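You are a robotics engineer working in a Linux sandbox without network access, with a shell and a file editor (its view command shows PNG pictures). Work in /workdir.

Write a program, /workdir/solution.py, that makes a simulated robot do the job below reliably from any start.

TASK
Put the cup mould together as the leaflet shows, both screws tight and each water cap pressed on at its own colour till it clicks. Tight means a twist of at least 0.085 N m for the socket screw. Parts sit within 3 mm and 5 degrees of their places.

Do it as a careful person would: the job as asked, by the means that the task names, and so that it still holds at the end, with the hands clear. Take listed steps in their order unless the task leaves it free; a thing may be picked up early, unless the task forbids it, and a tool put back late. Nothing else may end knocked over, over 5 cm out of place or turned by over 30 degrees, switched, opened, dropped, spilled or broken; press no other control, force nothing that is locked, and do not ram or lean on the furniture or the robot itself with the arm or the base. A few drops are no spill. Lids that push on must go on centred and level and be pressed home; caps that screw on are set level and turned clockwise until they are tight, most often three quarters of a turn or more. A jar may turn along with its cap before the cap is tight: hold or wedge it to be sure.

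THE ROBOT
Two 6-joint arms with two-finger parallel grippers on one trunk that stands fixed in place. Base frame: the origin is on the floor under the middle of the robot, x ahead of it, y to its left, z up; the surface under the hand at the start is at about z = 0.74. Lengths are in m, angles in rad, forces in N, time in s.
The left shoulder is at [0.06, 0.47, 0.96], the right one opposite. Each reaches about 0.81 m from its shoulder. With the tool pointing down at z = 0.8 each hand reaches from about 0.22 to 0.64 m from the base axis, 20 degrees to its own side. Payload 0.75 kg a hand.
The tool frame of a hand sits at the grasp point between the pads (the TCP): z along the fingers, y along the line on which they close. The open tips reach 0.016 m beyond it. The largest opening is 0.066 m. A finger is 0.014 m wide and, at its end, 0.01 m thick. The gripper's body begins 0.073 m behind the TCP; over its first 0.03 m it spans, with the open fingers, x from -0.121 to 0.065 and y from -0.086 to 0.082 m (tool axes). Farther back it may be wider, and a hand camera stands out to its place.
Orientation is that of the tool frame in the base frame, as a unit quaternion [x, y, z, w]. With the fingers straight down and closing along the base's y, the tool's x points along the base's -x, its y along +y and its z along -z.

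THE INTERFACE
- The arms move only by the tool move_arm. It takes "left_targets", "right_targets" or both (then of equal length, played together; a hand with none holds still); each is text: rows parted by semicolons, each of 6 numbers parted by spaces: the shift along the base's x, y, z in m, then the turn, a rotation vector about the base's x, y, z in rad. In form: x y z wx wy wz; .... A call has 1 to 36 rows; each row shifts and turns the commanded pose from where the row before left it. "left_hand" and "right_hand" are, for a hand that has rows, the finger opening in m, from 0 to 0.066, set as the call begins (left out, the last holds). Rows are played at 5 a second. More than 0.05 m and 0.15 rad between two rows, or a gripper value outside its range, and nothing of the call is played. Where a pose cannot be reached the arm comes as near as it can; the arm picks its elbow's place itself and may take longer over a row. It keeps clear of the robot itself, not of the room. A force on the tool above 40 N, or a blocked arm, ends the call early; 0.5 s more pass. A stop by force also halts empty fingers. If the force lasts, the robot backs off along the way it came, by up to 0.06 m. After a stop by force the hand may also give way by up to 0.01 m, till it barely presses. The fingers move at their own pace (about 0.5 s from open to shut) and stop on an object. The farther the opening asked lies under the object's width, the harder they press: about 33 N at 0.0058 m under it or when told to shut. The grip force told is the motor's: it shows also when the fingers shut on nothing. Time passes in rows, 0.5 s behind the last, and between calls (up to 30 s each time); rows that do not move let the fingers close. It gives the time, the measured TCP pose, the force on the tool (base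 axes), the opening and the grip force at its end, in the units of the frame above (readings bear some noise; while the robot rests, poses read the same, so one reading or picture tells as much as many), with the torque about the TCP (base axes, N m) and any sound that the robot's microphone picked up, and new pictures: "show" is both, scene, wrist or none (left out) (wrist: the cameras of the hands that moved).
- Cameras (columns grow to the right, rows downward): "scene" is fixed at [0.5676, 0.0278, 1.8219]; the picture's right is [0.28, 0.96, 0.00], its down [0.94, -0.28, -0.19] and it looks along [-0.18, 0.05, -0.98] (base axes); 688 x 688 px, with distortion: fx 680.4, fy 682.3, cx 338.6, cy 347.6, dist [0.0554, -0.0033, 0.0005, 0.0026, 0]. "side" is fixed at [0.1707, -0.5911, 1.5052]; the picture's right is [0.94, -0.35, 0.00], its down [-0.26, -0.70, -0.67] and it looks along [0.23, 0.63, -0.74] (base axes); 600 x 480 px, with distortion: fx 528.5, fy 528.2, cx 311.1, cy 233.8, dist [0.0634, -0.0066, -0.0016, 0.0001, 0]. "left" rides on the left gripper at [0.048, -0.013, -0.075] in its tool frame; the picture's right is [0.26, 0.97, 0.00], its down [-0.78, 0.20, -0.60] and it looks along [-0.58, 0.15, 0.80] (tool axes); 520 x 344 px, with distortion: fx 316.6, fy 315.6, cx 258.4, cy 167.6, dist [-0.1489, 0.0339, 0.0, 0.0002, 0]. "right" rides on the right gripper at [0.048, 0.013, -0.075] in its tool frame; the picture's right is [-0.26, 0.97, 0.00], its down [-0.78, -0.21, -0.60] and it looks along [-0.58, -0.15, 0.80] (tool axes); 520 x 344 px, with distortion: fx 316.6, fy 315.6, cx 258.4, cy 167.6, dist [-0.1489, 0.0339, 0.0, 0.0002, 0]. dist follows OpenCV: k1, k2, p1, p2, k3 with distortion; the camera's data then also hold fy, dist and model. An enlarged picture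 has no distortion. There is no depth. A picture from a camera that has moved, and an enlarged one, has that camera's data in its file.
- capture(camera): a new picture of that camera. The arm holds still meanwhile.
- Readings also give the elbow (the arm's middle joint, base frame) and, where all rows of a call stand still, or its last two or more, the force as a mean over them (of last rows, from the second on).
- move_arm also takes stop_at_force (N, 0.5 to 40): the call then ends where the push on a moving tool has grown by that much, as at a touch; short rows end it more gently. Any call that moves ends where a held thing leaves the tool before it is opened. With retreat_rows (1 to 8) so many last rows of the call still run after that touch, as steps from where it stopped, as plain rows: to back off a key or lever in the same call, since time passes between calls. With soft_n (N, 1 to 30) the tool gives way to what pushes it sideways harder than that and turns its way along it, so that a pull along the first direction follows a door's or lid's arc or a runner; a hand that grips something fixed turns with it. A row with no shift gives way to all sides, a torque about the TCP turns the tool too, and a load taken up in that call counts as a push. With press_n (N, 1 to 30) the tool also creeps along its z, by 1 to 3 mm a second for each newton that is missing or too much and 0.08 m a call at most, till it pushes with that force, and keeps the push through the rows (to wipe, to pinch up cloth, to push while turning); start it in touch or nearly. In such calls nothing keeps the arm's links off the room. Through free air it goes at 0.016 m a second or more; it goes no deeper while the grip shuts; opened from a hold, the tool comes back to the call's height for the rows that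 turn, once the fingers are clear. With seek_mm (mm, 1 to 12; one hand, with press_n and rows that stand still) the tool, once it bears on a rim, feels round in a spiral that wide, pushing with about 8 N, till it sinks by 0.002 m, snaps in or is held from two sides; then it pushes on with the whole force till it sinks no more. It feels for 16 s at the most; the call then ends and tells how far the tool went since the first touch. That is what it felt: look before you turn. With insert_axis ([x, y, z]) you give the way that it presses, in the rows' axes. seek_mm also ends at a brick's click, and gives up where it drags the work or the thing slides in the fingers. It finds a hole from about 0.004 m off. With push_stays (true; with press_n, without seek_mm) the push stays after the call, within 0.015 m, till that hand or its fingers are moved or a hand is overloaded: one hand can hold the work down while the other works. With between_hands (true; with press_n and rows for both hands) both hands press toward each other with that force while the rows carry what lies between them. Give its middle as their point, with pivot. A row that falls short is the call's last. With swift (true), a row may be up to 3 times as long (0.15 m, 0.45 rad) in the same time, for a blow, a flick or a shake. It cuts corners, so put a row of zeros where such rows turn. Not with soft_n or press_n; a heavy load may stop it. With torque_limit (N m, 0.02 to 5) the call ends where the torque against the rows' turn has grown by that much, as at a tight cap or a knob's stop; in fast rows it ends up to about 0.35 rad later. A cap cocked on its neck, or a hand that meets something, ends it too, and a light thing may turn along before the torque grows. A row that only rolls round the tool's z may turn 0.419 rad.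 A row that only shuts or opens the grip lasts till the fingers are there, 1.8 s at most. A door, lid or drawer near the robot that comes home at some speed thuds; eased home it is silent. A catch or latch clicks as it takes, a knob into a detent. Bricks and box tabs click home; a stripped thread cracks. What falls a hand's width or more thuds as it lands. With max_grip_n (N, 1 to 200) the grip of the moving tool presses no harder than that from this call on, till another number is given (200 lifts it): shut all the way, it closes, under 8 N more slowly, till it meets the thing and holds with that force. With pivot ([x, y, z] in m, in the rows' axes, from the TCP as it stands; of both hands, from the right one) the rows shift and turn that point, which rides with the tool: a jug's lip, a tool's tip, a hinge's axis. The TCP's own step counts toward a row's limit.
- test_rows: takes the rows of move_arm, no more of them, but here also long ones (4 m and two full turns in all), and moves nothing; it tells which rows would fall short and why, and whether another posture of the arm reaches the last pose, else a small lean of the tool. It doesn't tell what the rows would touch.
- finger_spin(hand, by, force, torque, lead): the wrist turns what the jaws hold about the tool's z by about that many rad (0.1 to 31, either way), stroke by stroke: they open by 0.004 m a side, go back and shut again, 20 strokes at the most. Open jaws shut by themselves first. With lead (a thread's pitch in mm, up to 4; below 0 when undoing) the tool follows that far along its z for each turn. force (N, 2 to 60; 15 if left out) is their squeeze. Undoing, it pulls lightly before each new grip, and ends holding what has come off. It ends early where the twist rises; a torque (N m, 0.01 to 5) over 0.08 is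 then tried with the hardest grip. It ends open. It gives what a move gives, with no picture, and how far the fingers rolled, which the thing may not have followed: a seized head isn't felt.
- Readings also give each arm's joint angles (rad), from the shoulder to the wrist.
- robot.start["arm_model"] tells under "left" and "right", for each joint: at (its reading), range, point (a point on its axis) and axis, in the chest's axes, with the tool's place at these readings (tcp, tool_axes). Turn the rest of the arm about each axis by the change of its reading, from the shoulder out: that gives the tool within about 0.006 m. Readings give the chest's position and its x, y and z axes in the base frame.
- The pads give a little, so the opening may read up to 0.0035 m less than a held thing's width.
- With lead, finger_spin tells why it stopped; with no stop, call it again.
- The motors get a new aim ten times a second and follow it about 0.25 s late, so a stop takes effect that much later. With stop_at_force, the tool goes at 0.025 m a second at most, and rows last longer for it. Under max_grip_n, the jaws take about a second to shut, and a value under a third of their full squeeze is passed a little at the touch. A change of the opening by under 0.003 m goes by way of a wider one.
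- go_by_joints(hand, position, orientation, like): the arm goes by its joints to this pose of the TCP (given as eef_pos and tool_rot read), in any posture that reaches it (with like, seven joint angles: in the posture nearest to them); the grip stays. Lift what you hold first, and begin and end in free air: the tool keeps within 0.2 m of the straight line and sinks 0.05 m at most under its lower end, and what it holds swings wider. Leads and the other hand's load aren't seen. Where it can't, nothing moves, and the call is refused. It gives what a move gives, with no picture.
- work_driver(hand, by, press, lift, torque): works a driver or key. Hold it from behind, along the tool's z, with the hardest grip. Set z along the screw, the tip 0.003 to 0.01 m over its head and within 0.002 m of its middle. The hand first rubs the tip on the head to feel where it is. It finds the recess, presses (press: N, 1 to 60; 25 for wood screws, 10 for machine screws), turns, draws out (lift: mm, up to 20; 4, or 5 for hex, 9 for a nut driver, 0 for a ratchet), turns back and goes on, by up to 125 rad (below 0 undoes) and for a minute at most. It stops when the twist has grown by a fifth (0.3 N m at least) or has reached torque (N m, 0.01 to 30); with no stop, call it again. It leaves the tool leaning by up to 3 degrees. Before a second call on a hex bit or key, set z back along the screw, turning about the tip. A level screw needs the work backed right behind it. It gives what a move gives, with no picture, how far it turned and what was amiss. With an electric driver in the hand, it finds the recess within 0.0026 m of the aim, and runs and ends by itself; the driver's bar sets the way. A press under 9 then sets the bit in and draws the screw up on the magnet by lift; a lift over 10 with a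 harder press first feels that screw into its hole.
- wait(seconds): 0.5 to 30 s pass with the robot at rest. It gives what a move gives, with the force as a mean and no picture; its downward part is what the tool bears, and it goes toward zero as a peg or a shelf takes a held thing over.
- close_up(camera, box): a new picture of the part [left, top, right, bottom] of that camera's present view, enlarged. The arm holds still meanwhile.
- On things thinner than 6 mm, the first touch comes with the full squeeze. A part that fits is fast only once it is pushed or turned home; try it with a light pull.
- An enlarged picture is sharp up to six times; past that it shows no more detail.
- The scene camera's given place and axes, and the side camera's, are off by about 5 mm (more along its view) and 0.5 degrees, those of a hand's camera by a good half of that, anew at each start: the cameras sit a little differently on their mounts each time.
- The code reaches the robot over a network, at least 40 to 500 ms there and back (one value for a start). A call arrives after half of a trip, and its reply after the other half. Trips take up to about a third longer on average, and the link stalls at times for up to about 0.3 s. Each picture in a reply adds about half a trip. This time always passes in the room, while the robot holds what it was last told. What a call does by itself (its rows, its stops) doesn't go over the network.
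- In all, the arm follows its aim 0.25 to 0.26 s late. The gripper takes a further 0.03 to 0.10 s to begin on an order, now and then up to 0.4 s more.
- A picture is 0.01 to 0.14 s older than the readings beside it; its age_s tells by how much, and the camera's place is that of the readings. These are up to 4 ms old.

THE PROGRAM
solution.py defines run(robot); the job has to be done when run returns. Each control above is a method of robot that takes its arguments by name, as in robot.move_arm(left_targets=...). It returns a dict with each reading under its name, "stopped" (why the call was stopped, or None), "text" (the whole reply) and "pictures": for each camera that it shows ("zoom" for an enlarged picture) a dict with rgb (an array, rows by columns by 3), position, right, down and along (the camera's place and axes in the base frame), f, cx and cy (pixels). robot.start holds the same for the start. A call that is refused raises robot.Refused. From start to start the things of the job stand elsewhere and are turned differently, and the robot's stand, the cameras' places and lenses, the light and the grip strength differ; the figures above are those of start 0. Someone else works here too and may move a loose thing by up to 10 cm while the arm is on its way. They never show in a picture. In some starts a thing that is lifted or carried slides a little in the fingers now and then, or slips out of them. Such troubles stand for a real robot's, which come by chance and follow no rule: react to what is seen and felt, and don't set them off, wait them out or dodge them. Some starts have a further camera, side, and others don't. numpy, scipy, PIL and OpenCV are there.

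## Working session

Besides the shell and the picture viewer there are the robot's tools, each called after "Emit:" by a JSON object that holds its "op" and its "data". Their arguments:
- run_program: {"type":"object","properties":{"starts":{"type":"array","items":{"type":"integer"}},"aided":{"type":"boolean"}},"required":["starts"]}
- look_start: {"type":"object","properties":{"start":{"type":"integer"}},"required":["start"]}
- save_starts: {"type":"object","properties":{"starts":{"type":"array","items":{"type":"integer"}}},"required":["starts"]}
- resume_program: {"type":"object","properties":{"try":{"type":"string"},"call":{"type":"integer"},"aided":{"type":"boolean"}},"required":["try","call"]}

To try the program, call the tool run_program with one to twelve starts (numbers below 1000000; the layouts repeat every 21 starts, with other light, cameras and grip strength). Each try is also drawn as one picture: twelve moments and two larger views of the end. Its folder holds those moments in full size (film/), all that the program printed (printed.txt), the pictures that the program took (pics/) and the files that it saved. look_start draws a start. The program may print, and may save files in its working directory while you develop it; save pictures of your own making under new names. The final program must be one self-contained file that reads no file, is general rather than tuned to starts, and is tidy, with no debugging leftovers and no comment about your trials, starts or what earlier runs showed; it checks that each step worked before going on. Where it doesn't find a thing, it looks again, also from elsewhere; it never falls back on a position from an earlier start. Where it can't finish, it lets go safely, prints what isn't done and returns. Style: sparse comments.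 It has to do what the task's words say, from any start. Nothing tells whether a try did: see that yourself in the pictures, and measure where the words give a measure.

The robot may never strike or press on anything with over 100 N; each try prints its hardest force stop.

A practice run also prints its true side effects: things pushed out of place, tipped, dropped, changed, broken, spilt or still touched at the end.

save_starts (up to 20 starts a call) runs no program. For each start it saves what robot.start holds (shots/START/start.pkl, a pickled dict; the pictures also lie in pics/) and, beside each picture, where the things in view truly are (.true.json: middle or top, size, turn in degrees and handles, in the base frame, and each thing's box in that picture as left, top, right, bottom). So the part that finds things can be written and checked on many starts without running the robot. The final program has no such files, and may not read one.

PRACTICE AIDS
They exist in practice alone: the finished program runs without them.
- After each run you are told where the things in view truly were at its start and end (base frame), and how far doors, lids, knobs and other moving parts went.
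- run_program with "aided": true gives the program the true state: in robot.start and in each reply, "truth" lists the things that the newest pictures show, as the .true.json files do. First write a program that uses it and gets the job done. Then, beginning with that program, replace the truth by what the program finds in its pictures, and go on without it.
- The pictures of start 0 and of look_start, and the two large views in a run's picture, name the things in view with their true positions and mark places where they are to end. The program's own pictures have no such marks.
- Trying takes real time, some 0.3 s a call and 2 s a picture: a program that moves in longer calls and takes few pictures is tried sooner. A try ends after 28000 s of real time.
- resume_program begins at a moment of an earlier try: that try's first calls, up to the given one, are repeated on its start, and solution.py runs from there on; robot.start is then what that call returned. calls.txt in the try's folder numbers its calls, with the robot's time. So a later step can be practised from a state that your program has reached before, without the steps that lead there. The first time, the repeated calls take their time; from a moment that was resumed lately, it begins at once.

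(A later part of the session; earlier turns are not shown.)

View /workdir/my/z.png

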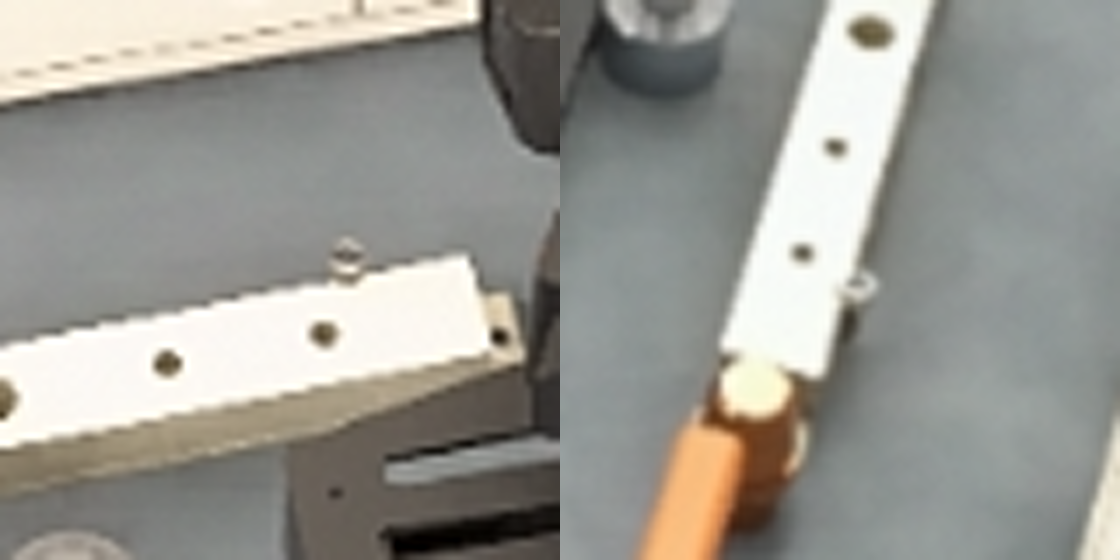

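```bash
cd /workdir; wc -l src/*.py dev/*.py
```

```text
   276 src/arm.py
    31 src/exp_common.py
    33 src/exp_common2.py
   119 src/find.py
   246 src/job.py
    98 src/kin.py
    49 src/parts.py
   178 src/plan.py
   139 src/shapes.py
   177 src/vision.py
   206 src/world.py
     7 dev/build.py
    11 dev/f1.py
    11 dev/g1.py
    35 dev/g2.py
    34 dev/g3.py
    15 dev/g4.py
    25 dev/g5.py
    28 dev/g6.py
    13 dev/g7.py
    95 dev/geo.py
     7 dev/h1.py
    31 dev/h10.py
    22 dev/h11.py
     7 dev/h2.py
    28 dev/h3.py
    14 dev/h4.py
     7 dev/h5.py
    15 dev/h6.py
     9 dev/h7.py
    23 dev/h8.py
    21 dev/h9.py
     9 dev/head.py
    22 dev/k1.py
    30 dev/k2.py
    30 dev/k3.py
    11 dev/k4.py
    10 dev/k5.py
    16 dev/kin0.py
     6 dev/l1.py
    11 dev/l2.py
    24 dev/l3.py
    30 dev/l4.py
    40 dev/log.py
    15 dev/main.py
    30 dev/meas.py
    32 dev/p1.py
     9 dev/p2.py
    14 dev/p3.py
    11 dev/plot.py
    10 dev/s1.py
     8 dev/sheet.py
    21 dev/top.py
  2399 total
```

```bash
cd /workdir; cat dev/head.py dev/main.py dev/log.py dev/build.py; cat src/kin.py src/shapes.py src/parts.py
```

```text
from collections import namedtuple
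from functools import lru_cache
from itertools import combinations

import cv2
import numpy as np
from scipy.ndimage import map_coordinates
from scipy.spatial import ConvexHull
from scipy.spatial.transform import Rotation


def run(robot):
    robot = Counted(robot)
    try:
        if STATE:
            job = restore(robot, STATE)
        else:
            job = Job(robot)
            job.prepare()
        for step in STEPS:
            job.step(*step)
    except Exception:
        traceback.print_exc(file=__import__("sys").stdout)
    pickle.dump(LOG, open("log.pkl", "wb"))


import pickle, time, base64, zlib, traceback
np.set_printoptions(precision=4, suppress=True, linewidth=200)
LOG = []
CALLS = [0, 0.0, time.time()]
def log(*a):
    print(f"[{CALLS[0]} {CALLS[1]:.0f}s {time.time() - CALLS[2]:.0f}r]", *a, flush=True)
class Counted:
    def __init__(s, robot):
        s.robot, s.start, s.Refused = robot, robot.start, robot.Refused
    def __getattr__(s, name):
        def f(**k):
            CALLS[0] += 1
            r = getattr(s.robot, name)(**k)
            CALLS[1] = r.get("t", CALLS[1])
            return r
        return f
def checkpoint(job):
    def arm(a):
        d = {k: v for k, v in a.__dict__.items() if k not in ("robot", "load")}
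        d["reading"] = {k: v for k, v in a.reading.items() if k not in ("pictures", "arm_model")}
        d["load"] = None if a.load is None else job.world.things.index(a.load)
        return d
    state = dict(calls=CALLS[0], arms=[arm(a) for a in job.arms], out=[a.side for a in job.out],
                 things=[{k: v for k, v in t.__dict__.items() if k != "solids"} for t in job.world.things],
                 world={k: v for k, v in job.world.__dict__.items() if k not in ("robot", "things")})
    pickle.dump(state, open(f"state{CALLS[0]}.pkl", "wb"))
    log("checkpoint")
def restore(robot, blob):
    state = pickle.loads(zlib.decompress(base64.b64decode(blob)))
    job = Job.__new__(Job); job.robot = robot; job.world = World(robot); job.world.__dict__.update(state["world"]); job.arms = []
    for d in state["things"]:
        t = Thing(d["kind"], d["T"]); t.__dict__.update(d); job.world.things.append(t)
    for d in state["arms"]:
        a = Arm.__new__(Arm); a.push = 0.0; a.__dict__.update(d); a.robot = robot; job.arms.append(a)
        a.load = None if d["load"] is None else job.world.things[d["load"]]
    job.out = [a for a in job.arms if a.side in state["out"]]
    CALLS[0] = state["calls"]
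    return job
import sys,base64,zlib
# usage: build.py [main file] [state.pkl]
main=sys.argv[1] if len(sys.argv)>1 else 'dev/main.py'
files=['dev/head.py']+[f'src/{n}.py' for n in('kin','shapes','parts','vision','find','world')]+['dev/log.py']+[f'src/{n}.py' for n in('arm','plan','job')]+[main]
s=''.join(open(f).read() for f in files)
s+='\nSTATE = '+(repr(base64.b64encode(zlib.compress(open(sys.argv[2],'rb').read())).decode()) if len(sys.argv)>2 else 'None')+'\n'
open('solution.py','w').write(s); compile(s,'solution.py','exec')

UP = np.array([0.0, 0.0, 1.0])
SHOULDER = {"left": np.array([0.06, 0.47, 0.96]), "right": np.array([0.06, -0.47, 0.96])}
JOINT_SIGN = {"left": np.array([-1, 1, 1, -1, 1, -1]), "right": np.ones(6)}
ELBOW = np.array([0.05955, 0.0, 0.3])
FOREARM, HAND = 0.3, 0.1997


def first(pair):
    return pair[0]


def rot(v):
    return Rotation.from_rotvec(np.asarray(v, float)).as_matrix()


def rotvec(R):
    return Rotation.from_matrix(R).as_rotvec()


def rz(a):
    c, s = np.cos(a), np.sin(a)
    return np.array([[c, -s, 0], [s, c, 0], [0, 0, 1.0]])


def ry(a):
    c, s = np.cos(a), np.sin(a)
    return np.array([[c, 0, s], [0, 1.0, 0], [-s, 0, c]])


def pose(R=np.eye(3), p=(0, 0, 0)):
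    T = np.eye(4)
    T[:3, :3], T[:3, 3] = R, p
    return T


def inv(T):
    return pose(T[:3, :3].T, -T[:3, :3].T @ T[:3, 3])


def apply(T, X):
    return np.asarray(X) @ T[:3, :3].T + T[:3, 3]


def apply_each(poses, X):
    return X @ np.swapaxes(poses[..., :3, :3], -1, -2) + poses[..., None, :3, 3]


def wrap(a):
    return (a + np.pi) % (2 * np.pi) - np.pi


def chain(side, q):
    """Tool pose, and a point on and the direction of each joint axis."""
    p, R = SHOULDER[side], np.eye(3)
    points, axes = [], []
    links = (None, ELBOW, FOREARM * UP, None, None, HAND * UP)
    for j, link in enumerate(links):
        pitch = j in (1, 2, 4)
        points.append(p)
        axes.append(R[:, 1 if pitch else 2])
        R = R @ (ry if pitch else rz)(q[j])
        if link is not None:
            p = p + R @ link
    return pose(R, p), np.array(points), np.array(axes)


def fk(side, q):
    return chain(side, q)[0]


def jacobian(side, q):
    T, points, axes = chain(side, q)
    return np.vstack([np.cross(axes, T[:3, 3] - points).T, axes.T])


def wrist(side, T):
    return T[..., :3, 3] - HAND * T[..., :3, 2] - SHOULDER[side]


def ik(side, T):
    """The joint angles for a pose, or for each in an array of poses."""
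    x, y, z = np.moveaxis(wrist(side, T), -1, 0)
    upper, bend = np.linalg.norm(ELBOW), np.arctan2(ELBOW[0], ELBOW[2])
    e = np.arccos(np.clip((x * x + y * y + z * z - upper ** 2 - FOREARM ** 2) / (2 * upper * FOREARM), -1, 1))
    q0 = np.arctan2(y, x)
    q1 = np.arctan2(np.hypot(x, y), z) - np.arctan2(FOREARM * np.sin(e), upper + FOREARM * np.cos(e)) - bend
    q2 = e + bend
    c0, s0, c, s = np.cos(q0), np.sin(q0), np.cos(q1 + q2), np.sin(q1 + q2)
    forearm = np.array([(c0 * c, s0 * c, -s), (-s0, c0, 0 * c), (c0 * s, s0 * s, c)])
    M = np.einsum("ij...,...jk->ik...", forearm, T[..., :3, :3])
    return np.stack([q0, q1, q2, np.arctan2(M[1, 2], M[0, 2]), np.arccos(np.clip(M[2, 2], -1, 1)),
                     np.arctan2(M[2, 1], -M[2, 0])], -1)


def tool_rot(heading, lean=0.0):
    """Fingers down, the hand camera looking toward heading, the fingers leaning out that way."""
    return rz(heading) @ ry(np.pi - lean)


MM = 0.001
TABLE = 0.74


def circle(r, z, step, centre=(0, 0)):
    a = np.linspace(0, 2 * np.pi, max(12, int(2 * np.pi * r / step)), endpoint=False)
    c, s = np.cos(a), np.sin(a)
    return np.c_[centre[0] + r * c, centre[1] + r * s, z + 0 * a, -s, c, 0 * a]


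def segment(a, b, step):
    a, b = np.asarray(a, float), np.asarray(b, float)
    length = np.linalg.norm(b - a)
    n = max(1, int(length / step))
    t = (np.arange(n) + 0.5)[:, None] / n
    return np.c_[a + t * (b - a), np.tile((b - a) / length, (n, 1))]


class Turned:
    """A body of revolution: its profile as (radius, height) in mm, and circles drawn on it."""

    def __init__(self, profile, marks=(), at=(0, 0, 0)):
        self.profile = np.array(profile, float) * MM
        self.marks = np.array(marks, float).reshape(-1, 2) * MM
        self.at = np.array(at, float) * MM
        r, z = self.profile[:, 0].max(), self.profile[:, 1]
        self.lo, self.hi = self.at + [-r, -r, z.min()], self.at + [r, r, z.max()]
        a, b = self.profile[:-1], self.profile[1:]
        rims = np.vstack([np.linspace(p, q, 1 + int(abs(q[1] - p[1]) / 0.004), endpoint=False) for p, q in zip(a, b)])
        self.skin = np.vstack([circle(r, z, 0.006)[:, :3] for r, z in rims]) + self.at
        d = (b - a) / np.linalg.norm(b - a, axis=1)[:, None]
        inward = 0.12 * MM * np.c_[-d[:, 1], d[:, 0]]
        self.walls = a + inward + 0.12 * MM * d, b + inward - 0.12 * MM * d

    def curves(self, eye, step):
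        eye = eye - self.at
        rims = np.vstack([self.profile[:-1], self.marks])
        out = [circle(r, z, step) for r, z in rims if r > 0]
        rho, phi = np.hypot(eye[0], eye[1]), np.arctan2(eye[1], eye[0])
        for (r0, z0), (r1, z1) in zip(self.profile[:-1], self.profile[1:]):
            if z1 - z0 < 2.5 * MM:
                continue
            c = (r0 + (r1 - r0) * (eye[2] - z0) / (z1 - z0)) / (rho + 1e-9)
            for a in (phi + np.arccos(c), phi - np.arccos(c)) if abs(c) < 1 else ():
                u = np.array([np.cos(a), np.sin(a), 0])
                out.append(segment(r0 * u + z0 * UP, r1 * u + z1 * UP, step))
        return [c + np.r_[self.at, 0, 0, 0] for c in out]

    def gap(self, P):
        """About how far the points lie outside it, hollows and undercuts counted as filled."""
        P = P - self.at
        r, z = np.hypot(P[:, 0], P[:, 1]), P[:, 2]
        steps = self.profile[self.profile[:, 0] > 0]
        return np.maximum(np.maximum(r - steps[:, :1], z - steps[:, 1:]).min(0), steps[0, 1] - z)

    def hides(self, P, eye):
        P, D = P - self.at, eye - P
        a, b = self.walls
        dz = np.where(np.abs(D[:, 2:]) < 1e-9, 1e-9, D[:, 2:])
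        t0, t1 = (a[:, 1] - P[:, 2:]) / dz, (b[:, 1] - a[:, 1]) / dz
        x0, y0 = P[:, :1] + t0 * D[:, :1], P[:, 1:2] + t0 * D[:, 1:2]
        x1, y1, dr = t1 * D[:, :1], t1 * D[:, 1:2], b[:, 0] - a[:, 0]
        A = x1 * x1 + y1 * y1 - dr * dr + 1e-18
        B = x0 * x1 + y0 * y1 - a[:, 0] * dr
        disc = B * B - A * (x0 * x0 + y0 * y0 - a[:, 0] ** 2)
        hit = np.zeros(len(P), bool)
        for sign in (1, -1):
            s = (-B + sign * np.sqrt(np.abs(disc))) / A
            t = t0 + s * t1
            hit |= ((disc > 0) & (s >= 0) & (s <= 1) & (t > 0) & (t < 1)).any(1)
        return hit


class Hull:
    """A convex body given by its corners in mm, with the edges that show and upright holes (x, y, diameter)."""

    def __init__(self, corners, lines=(), holes=(), marks=(), rounded=False):
        corners = np.array(corners, float) * MM
        self.planes = np.unique(ConvexHull(corners).equations.round(9), axis=0)
        self.lo, self.hi = corners.min(0), corners.max(0)
        self.skin = np.vstack([segment(a, b, 0.006)[:, :3] for a, b in combinations(corners[:8], 2)])
        self.lines = np.array(lines, float).reshape(-1, 2, 3) * MM
        self.holes = np.array(holes, float).reshape(-1, 3) * MM
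        self.marks = np.array(marks, float).reshape(-1, 3) * MM
        self.rounded = rounded

    def curves(self, eye, step):
        lines = self.lines
        if self.rounded:
            faces = np.abs(lines.mean(1) @ self.planes[:, :3].T + self.planes[:, 3]) < 1e-7
            front = self.planes @ np.r_[eye, 1] > 0
            lines = lines[(faces & front).any(1) & (faces & ~front).any(1)]
        out = [segment(a, b, step) for a, b in lines]
        return out + [circle(d / 2, self.hi[2], step, (x, y)) for x, y, d in np.vstack([self.holes, self.marks])]

    def gap(self, P):
        return (self.planes[:, :3] @ P.T + self.planes[:, 3:]).max(0)

    def hides(self, P, eye):
        D = eye - P
        depth, rate = P @ self.planes[:, :3].T + self.planes[:, 3] + 0.15 * MM, D @ self.planes[:, :3].T
        t = -depth / np.where(np.abs(rate) < 1e-12, 1e-12, rate)
        t0 = np.maximum(np.where(rate < 0, t, 0).max(1), 0)
        t1 = np.minimum(np.where(rate >= 0, t, 1).min(1), 1)
        hit = t0 < t1
        A, B = (P + t0[:, None] * D)[:, :2], (P + t1[:, None] * D)[:, :2]
        for x, y, d in self.holes:
            hit &= np.maximum(np.hypot(*(A - (x, y)).T), np.hypot(*(B - (x, y)).T)) > d / 2 + 0.15 * MM
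        return hit


def frame(length, width, z, at=(0, 0)):
    return [(at[0] + sx * length / 2, at[1] + sy * width / 2, z) for sx, sy in ((1, 1), (-1, 1), (-1, -1), (1, -1))]


def sides(corners):
    return [(corners[i - 1], corners[i]) for i in range(4)]


def slab(length, width, z0, z1, holes=(), marks=(), at=(0, 0), foot=True):
    top, bottom = frame(length, width, z1, at), frame(length, width, z0, at)
    return Hull(top + bottom, sides(top) + (sides(bottom) + list(zip(top, bottom)) if foot else []), holes, marks)


def bevelled(length, width, z0, z1, bevel, marks=()):
    """A slab with rounded edges, which show only where they bound it."""
    rims = [frame(length - 2 * b, width - 2 * b, z)
            for b, z in ((bevel, z0), (0, z0 + bevel), (0, z1 - bevel), (bevel, z1))]
    return Hull(sum(rims, []), sum(map(sides, rims), []), (), marks, rounded=True)


def pair(x, y, d):
    return [(x, y, d), (-x, -y, d)]


def solid(*profile):
    return [(0, profile[0][1]), *profile, (0, profile[-1][1])]
SCREW_HOLE = (57, 17)
NIPPLE = (112, -36)
MASS = {"stripper": 0.15, "cavity": 0.4, "runner": 0.25}
SHEET = [(-210, 0, 10), (210, 0, 10), (210, 145, 267), (-210, 145, 267)]
SHAPES = {
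    "core": [Turned(solid((10.8, 0), (12, 1.2), (12, 20), (15, 20), (15, 30), (14, 30), (10.8, 52), (9, 54)))],
    "ring": [Turned([(16.5, 0), (17.9, 0), (19, 1.1), (19, 8.9), (17.9, 10), (16.5, 10), (15.4, 8.9), (15.4, 1.1),
                     (16.5, 0)])],
    "pillar": [Turned(solid((4.5, 0), (6, 1.5), (6, 68), (4.5, 70)))],
    "insert": [Turned(solid((17.7, 0), (19, 1.3), (19, 27.3), (18.5, 27.8), (9, 27.8), (9, 38), (7.5, 40)))],
    "screw": [Turned(solid((2.3, 0), (3, 0.7), (3, 18), (5, 18), (5, 23.5), (4.5, 24)), [(2.8, 24)])],
    "bush": [Turned(solid((4.9, 0), (6, 1.1), (6, 13.5), (12, 13.5), (12, 24.3), (10.8, 25.5)), [(2.9, 25.5)])],
    "collar": [Turned([(13.6, 0), (22.8, 0), (24, 1.2), (24, 10.8), (22.8, 12), (13.6, 12), (12.4, 10.8), (12.4, 1.2),
                       (13.6, 0)])],
    **dict.fromkeys(("red cap", "blue cap"), [Turned(solid((10.9, 0), (10.9, 17.5), (9.5, 17.5), (9.5, 23.6), (6.5, 27)))]),
    "stripper": [slab(170, 52, 0, 10, pair(72, 0, 13.5) + pair(30, 0, 39.6))],
    "cavity": [slab(170, 52, 0, 28, pair(72, 0, 12.9) + pair(30, 0, 38.4) + pair(*SCREW_HOLE, 5.8))],
    "runner": [slab(170, 52, 0, 14, pair(72, 0, 12.8) + pair(30, 0, 19.3) + pair(*SCREW_HOLE, 6.7) + [(0, 0, 12.4)])],
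    "base": [slab(180, 64, 12, 32, pair(72, 0, 12.4) + pair(30, 0, 24.4), foot=False),
             bevelled(269.6, 115.8, 0, 12.15, 1.1, [(s * NIPPLE[0], NIPPLE[1], 33.9) for s in (1, -1)]),
             *[Turned(solid((4.45, 12), (4.45, 27), (3.4, 28)), at=(s * NIPPLE[0], NIPPLE[1], 0)) for s in (1, -1)],
             *[Turned(solid((4.55, 13.9), (2, 14)), at=(s * x, y, 0)) for s in (1, -1)
               for x, y in ((120, 44), (60, -47))]],
    "rack": [slab(230, 28, 2.5, 26, [(-100, 0, 13.8), (-55, 0, 13.8), (-10, 0, 13.6), (35, 0, 7.2), (75, 0, 7.2)],
                  foot=False), slab(254, 28, 0, 2.5, foot=False)],
    "key": [bevelled(80, 16, 98, 116, 2), slab(32, 32, 3, 45), slab(56, 32, 0, 3, marks=pair(21.4, 0, 7), foot=False),
            Turned(solid((2.7, 45), (2.7, 98)))],
    "leaflet": [Hull(SHEET + [(x, 150, 0) for x, _, _ in SHEET[:2]] + [(x, -4, 0) for x, _, _ in SHEET[:2]],
                     sides(SHEET))],
}


def fingers(opening, margin=0.0):
    """Both fingers in the tool frame; with a margin they only serve to hide things."""
    out = []
    for s in (1, -1):
        def rim(x0, x1, y0, y1, z):
            corners = ((x1 + margin, y0 - margin), (x0 - margin, y0 - margin), (x0 - margin, y1 + margin),
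                       (x1 + margin, y1 + margin))
            return [np.array((x, s * (opening / MM / 2 + y), z)) for x, y in corners]
        tip, mid = rim(-0.9, 9.1, 0, 1.3, 15.3 + margin), rim(-19, 19.6, 4.7, 24.7, -38)
        lines = [(a, a + (b - a) * k) for a, b, k in zip(tip, mid, (0.8, 1, 0.1, 0.6))] + [tip[:2]]
        out.append(Hull(tip + mid, lines))
        if margin:
            out.append(Hull(mid + rim(-25, 26, 5.5, 24, -44) + rim(-28, 29, 6, 24, -50) + rim(-28, 29, 6, 24, -58)
                            + rim(-22, 22, 6, 26, -75)))
    return out
```

```bash
cd /workdir; cat src/vision.py src/find.py
```

```text
class View:
    """A picture with its lens; T is the camera's pose in the base frame."""

    def __init__(self, picture):
        self.rgb = picture["rgb"]
        self.h, self.w = self.rgb.shape[:2]
        self.light = cv2.GaussianBlur(self.rgb.astype(np.float32) ** 2 / 256, (0, 0), 0.6)
        self.img = np.sqrt(np.sqrt(self.light) + 0.5) * 64
        self.f = np.array([picture["f"], picture.get("fy", picture["f"])])
        self.c = np.array([picture["cx"], picture["cy"]])
        self.dist = picture.get("dist", np.zeros(5))
        axes = np.c_[picture["right"], picture["down"], picture["along"]]
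        self.T = pose(Rotation.from_matrix(axes).as_matrix(), picture["position"])
        self.cache = {}
        self.white = np.ones(3)

    def pixels(self, X):
        """Pixels of points given in the camera's own frame."""
        xy = X[..., :2] / np.maximum(X[..., 2:], 1e-4)
        x, y = xy[..., :1], xy[..., 1:]
        r2 = np.minimum(x * x + y * y, 2.0)
        k1, k2, p1, p2 = self.dist[:4]
        shear = np.concatenate([2 * p1 * x * y + p2 * (r2 + 2 * x * x), p1 * (r2 + 2 * y * y) + 2 * p2 * x * y], -1)
        return (xy * (1 + k1 * r2 + k2 * r2 * r2) + shear) * self.f + self.c

    def project(self, X):
        return self.pixels(apply(inv(self.T), X))

    def within(self, uv, margin=3):
        return ((uv > margin) & (uv < (self.w - 1 - margin, self.h - 1 - margin))).all(-1)

    def sample(self, uv, img=None):
        uv = uv.astype(np.float32)
        return cv2.remap(self.img if img is None else img, uv[..., 0], uv[..., 1], cv2.INTER_LINEAR,
                         borderMode=cv2.BORDER_REPLICATE)

    def ridges(self, slack):
        """Per edge direction, how clear an edge lies within about slack pixels."""
        if slack not in self.cache:
            self.cache[slack] = ridge_maps(self.img, slack)
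        return self.cache[slack]


def ridge_maps(img, slack):
    gx, gy = cv2.Sobel(img, -1, 1, 0) / 8, cv2.Sobel(img, -1, 0, 1) / 8
    xx, xy, yy = (gx * gx).sum(2), (gx * gy).sum(2), (gy * gy).sum(2)
    disc = cv2.getStructuringElement(cv2.MORPH_ELLIPSE, (2 * (slack // 2) + 1,) * 2)
    maps = []
    for a in np.arange(8) * np.pi / 8:
        c, s = np.float32(np.cos(a)), np.float32(np.sin(a))
        across = np.maximum(xx * c * c + 2 * xy * c * s + yy * s * s, 0)
        g = np.maximum(np.sqrt(across) - 2 * np.sqrt(np.maximum(xx + yy - across, 0)) - 0.7, 0)
        maps.append(cv2.GaussianBlur(cv2.dilate(g / (g + 4), disc), (0, 0), 0.3 + 0.4 * slack))
    return np.array(maps)


def direction_bins(n):
    return np.round(np.arctan2(n[..., 1], n[..., 0]) * 8 / np.pi).astype(int) % 8


def hidden(X, eye, bodies):
    """Which of the points X the bodies, (solids, pose) pairs, hide from the eye."""
    out = np.zeros(len(X), bool)
    D = eye - X
    for solids, T in bodies:
        back = inv(T)
        for s in solids:
            C = apply(T, (s.lo + s.hi) / 2) - X
            t = np.clip((C * D).sum(1) / (D * D).sum(1), 0, 1)
            near = ~out & (((C - t[:, None] * D) ** 2).sum(1) < ((s.hi - s.lo) ** 2).sum() / 4)
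            if near.any():
                out[near] = s.hides(apply(back, X[near]), apply(back, eye))
    return out


def outline(view, solids, T, others=(), spacing=4.0, margin=3):
    """Points and directions, in the body's own frame, of the edges that the camera sees."""
    eye = view.T[:3, 3]
    own = apply(inv(T), eye)
    E = np.vstack([c for s in solids
                   for c in s.curves(own, spacing * np.linalg.norm(own - (s.lo + s.hi) / 2) / view.f[0])])
    X = apply(T, E[:, :3])
    seen = view.within(view.project(X), margin) & (apply(inv(view.T), X)[:, 2] > 0.01)
    seen[seen] = ~hidden(X[seen], eye, [(solids, T), *others])
    return E[seen]


def pixels_and_normals(view, E, T):
    C = inv(view.T) @ T
    uv = view.pixels(apply(C, E[:, :3]))
    d = view.pixels(apply(C, E[:, :3] + 1e-4 * E[:, 3:])) - uv
    d /= np.linalg.norm(d, axis=1)[:, None] + 1e-12
    return uv, np.c_[-d[:, 1], d[:, 0]]


def nearest_edges(view, uv, n, reach):
    """Signed distance to the likeliest edge from each point, and how clear that edge is (0 to 1)."""
    s = np.arange(-2 * reach - 2, 2 * reach + 3) / 2
    line = uv[:, None] + s[None, :, None] * n[:, None]
    t = 1.5 * np.c_[n[:, 1], -n[:, 0]][:, None]
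    left, middle, right = (view.sample(line + k * t, view.light) for k in (-1, 0, 1))
    mean = (left + middle + right) / 3
    across = np.linalg.norm(mean[:, 2:] - mean[:, :-2], axis=2)
    g = np.maximum(across - np.linalg.norm(right - left, axis=2)[:, 1:-1] / 3, 0)
    s, peak = s[2:-2], g[:, 1:-1]
    contrast = peak * 16 / (mean[:, 2:-2].mean(2) + 1) ** 0.75
    clear = contrast / (contrast + 8)
    merit = np.where((peak >= g[:, :-2]) & (peak > g[:, 2:]) & (contrast > 2), clear, 0)
    merit = merit * np.exp(-(s / (0.8 * reach)) ** 2)
    i, k = np.arange(len(uv)), merit.argmax(1)
    a, b, c = g[i, k], g[i, k + 1], g[i, k + 2]
    fine = np.clip(0.5 * (a - c) / np.minimum(a - 2 * b + c, -1e-6), -0.5, 0.5)
    return s[k] + fine / 2, np.where(merit[i, k] > 0, clear[i, k], 0)


def shift_scores(view, E, T, shifts, slack):
    """How well the outline lies on edges for each of the shifts (base axes)."""
    bins = direction_bins(pixels_and_normals(view, E, T)[1])
    X, maps = apply(inv(view.T) @ T, E[:, :3]), view.ridges(slack)
    scores = []
    for part in np.array_split(shifts @ view.T[:3, :3], 1 + len(shifts) * len(E) // 300000):
        uv = view.pixels((X + part[:, None]).astype(np.float32))
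        u, v = np.clip(uv + 0.5, 0, (view.w - 1, view.h - 1)).astype(int).transpose(2, 0, 1)
        scores.append((maps[bins, v, u] * view.within(uv, 0)).mean(1))
    return np.concatenate(scores)


def grid(*axes):
    """All combinations of offsets; each axis is (direction, half range, step)."""
    values = [np.arange(-int(half / step), int(half / step) + 1) * step for _, half, step in axes]
    return np.stack(np.meshgrid(*values), -1).reshape(-1, len(axes)) @ np.array([a[0] for a in axes])


def motion(x, pivot):
    R = rot(x[3:])
    return pose(R, pivot + x[:3] - R @ pivot)


def scene_outline(view, bodies, fixed, spacing):
    """The seen edges of all bodies, in the base frame."""
    out = [np.zeros((0, 6))]
    for i, (solids, T) in enumerate(bodies):
        E = outline(view, solids, T, [*bodies[:i], *bodies[i + 1:], *fixed], spacing)
        out.append(np.c_[apply(T, E[:, :3]), E[:, 3:] @ T[:3, :3].T])
    return np.vstack(out)


def align(view, bodies, fixed, pivot, spread, reaches=(6, 4, 3, 2, 2), start=np.zeros(6), spacing=3.0):
    """Moves the bodies as one till their edges lie on the picture's.

    spread is the prior: six deviations (shift, turn about the pivot), or a matrix whose columns are
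    the likely errors. Gives the motion, the share of edges found, and the motion's covariance."""
    B = np.diag(spread) if np.ndim(spread) == 1 else spread
    u = np.linalg.lstsq(B, start, rcond=None)[0]
    share, H, E = 0.0, np.eye(B.shape[1]), None
    for k, reach in enumerate(reaches):
        D = motion(B @ u, pivot)
        if E is None or k == len(reaches) - 2:
            E = scene_outline(view, [(s, D @ T) for s, T in bodies], fixed, spacing)
            E = np.c_[apply(inv(D), E[:, :3]), E[:, 3:] @ D[:3, :3]]
        if len(E) < 8:
            break
        uv, n = pixels_and_normals(view, E, D)
        d, w = nearest_edges(view, uv, n, reach)
        X, eps = apply(D, E[:, :3]), 1e-5
        slope = np.stack([((view.project(X + e * eps) - uv) * n).sum(1) / eps for e in np.eye(3)], 1)
        J = np.c_[slope, np.cross(X - apply(D, pivot), slope)] @ B
        step = np.zeros_like(u)
        for _ in range(5):
            weight = w / (1 + ((d - J @ step) / (0.1 + reach / 4)) ** 2)
            H = (J.T * weight) @ J + np.eye(len(u))
            step = np.linalg.solve(H, J.T @ (weight * d) - u)
        u = u + step
        share = np.mean((w > 0.25) & (np.abs(d - J @ step) < 0.9))
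    return motion(B @ u, pivot), share, B @ np.linalg.inv(H) @ B.T




AREA = np.array([(0.16, -0.66), (0.84, 0.68)])
X, Y = np.eye(3)[:2]


def plan_view(view, height, step):
    """Where a grid of points at this height over the table lies in the picture, and the grid's x and y."""
    x, y = (np.arange(a, b, step) for a, b in AREA.T)
    return view.project(np.stack([*np.meshgrid(x, y), np.full((len(y), len(x)), TABLE + height)], -1)), x, y


def best_places(maps, x, y, points, channels, count):
    """Slides and turns a flat pattern over the maps; channels(yaw) tells which map each of its points reads."""
    step = x[1] - x[0]
    pad = int(np.abs(points[:, :2]).max() * 1.5 / step)
    maps = np.pad(maps, ((0, 0), (pad, pad), (pad, pad)))
    best, yaw = np.zeros((2, len(y), len(x)), np.float32)
    for a in np.radians(np.arange(-90, 90, 3)):
        score = np.zeros_like(best)
        for (i, j, _), k in zip(np.round(points @ rz(a).T / step).astype(int) + pad, channels(a)):
            score += maps[k, j:j + len(y), i:i + len(x)]
        yaw[score > best] = a
        best = np.maximum(best, score)
    out = []
    for _ in range(count):
        j, i = np.unravel_index(best.argmax(), best.shape)
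        out.append(pose(rz(yaw[j, i]), (x[i], y[j], TABLE)))
        cv2.circle(best, (int(i), int(j)), int(0.025 / step), 0, -1)
    return out


def flat_search(view, solid, count):
    """Likely poses, but for half a turn, of a flat-topped body on the table."""
    uv, x, y = plan_view(view, solid.hi[2], 0.002)
    E = np.vstack(solid.curves(UP, 0.006))
    E = E[E[:, 2] > solid.hi[2] - 1e-6]
    maps = ridge_maps(view.sample(uv), 2) * view.within(uv)
    return best_places(maps, x, y, E[:, :3], lambda a: direction_bins(E[:, 3:] @ rz(a + np.pi / 2).T), count)


def table_colour(view):
    uv = plan_view(view, 0, 0.01)[0][:, 12:50]
    seen = view.within(uv)
    return np.median(view.sample(uv, view.rgb)[seen] if seen.any() else view.rgb.reshape(-1, 3), 0) + 1.0


def tint(view, uv):
    """How much warmer (red over blue) and redder (red over green) than the table the picture is there."""
    r, g, b = np.moveaxis((view.sample(uv, view.rgb) + 1.0) / view.white, -1, 0)
    return (r - b) / (r + b), (r - g) / (r + g)


def find_key(view):
    handle = SHAPES["key"][0]
    uv, x, y = plan_view(view, handle.hi[2] - 0.004, 0.002)
    warm, red = tint(view, uv)
    orange = (warm > 0.3) & (warm > 1.3 * red) & (red > 0.1) & view.within(uv)
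    inside = grid((X, 0.037, 0.004), (Y, 0.005, 0.005))
    around = np.vstack([grid((X, 0.037, 0.004)) + s * 0.018 * Y for s in (1, -1)])
    maps = np.array([orange, -0.5 * orange], np.float32)
    return best_places(maps, x, y, np.vstack([inside, around]), lambda a: [0] * len(inside) + [1] * len(around), 1)[0]


def find_leaflet(view, base):
    """The sheet stands behind the mould, and is brighter than what lies around it."""
    sheet = SHAPES["leaflet"][0]
    E = np.vstack(sheet.curves(UP, 0.02))
    inward = np.cross(np.cross(*sheet.lines[:2, 1] - sheet.lines[:2, 0]), E[:, 3:])
    inward /= np.linalg.norm(inward, axis=1)[:, None]
    grey = np.log(view.rgb.mean(2, dtype=np.float32) + 10)
    shifts = grid((base[:3, 0], 0.16, 0.004), (base[:3, 1], 0.12, 0.004))
    best = (-np.inf, None)
    for a in np.radians(np.arange(-30, 31, 2)):
        T = base @ pose(rz(a), 0.27 * Y)
        inner, outer = (view.project((apply(T, E[:, :3] + k * inward) + shifts[:, None]).astype(np.float32))
                        for k in (0.003, -0.015))
        score = (np.minimum(view.sample(inner, grey) - view.sample(outer, grey), 0.4) * view.within(outer)).sum(1)
        best = max(best, (score.max(), pose(p=shifts[score.argmax()]) @ T), key=lambda b: b[0])
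    return best[1]


def clearest(views, point):
    """The view in which the point lies farthest from the border."""
    def room(view):
        uv = view.project(point)
        return min(*uv, *((view.w, view.h) - uv))
    return max(views, key=room)


def pixel_size(view, point):
    return np.linalg.norm(view.T[:3, 3] - point) / view.f[0]


def match(view, solids, T, others):
    """How well a body's edges show (0 to 1), how much of it is in sight, and its tint."""
    spacing = min(4.0, 0.003 / pixel_size(view, T[:3, 3]))
    E = outline(view, solids, T, others, spacing)
    if len(E) < 8:
        return 0.0, 0.0, (0.0, 0.0)
    sight = len(E) / len(outline(view, solids, T, (), spacing, -1e4))
    colour = [float(c.mean()) for c in tint(view, pixels_and_normals(view, E, T)[0][None])]
    return float(shift_scores(view, E, T, np.zeros((1, 3)), 2)[0]), sight, colour


def cell_search(view, solids, T, half):
    """The best place for the body within half of T on its plane, and its score."""
    size = pixel_size(view, T[:3, 3])
    E = outline(view, solids, T, (), max(4.0, np.linalg.norm(solids[0].hi - solids[0].lo) / size / 12), -1e4)
    shifts = grid((X, half + size, 3 * size), (Y, half + size, 3 * size))
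    scores = shift_scores(view, E, T, shifts, 4)
    return scores.max(), pose(p=shifts[scores.argmax()]) @ T


def slide(view, solids, T, others, reach=5):
    """The pose on its plane in which the body fits the picture best."""
    turn = 1e-6 if isinstance(solids[0], Turned) and T[2, 2] > 0.9 else 0.05
    spread = [0.004, 0.004, 1e-6, 1e-6, 1e-6, turn]
    return align(view, [(solids, T)], others, T[:3, 3], spread, (reach, 4, 3, 2, 2))[0] @ T
```

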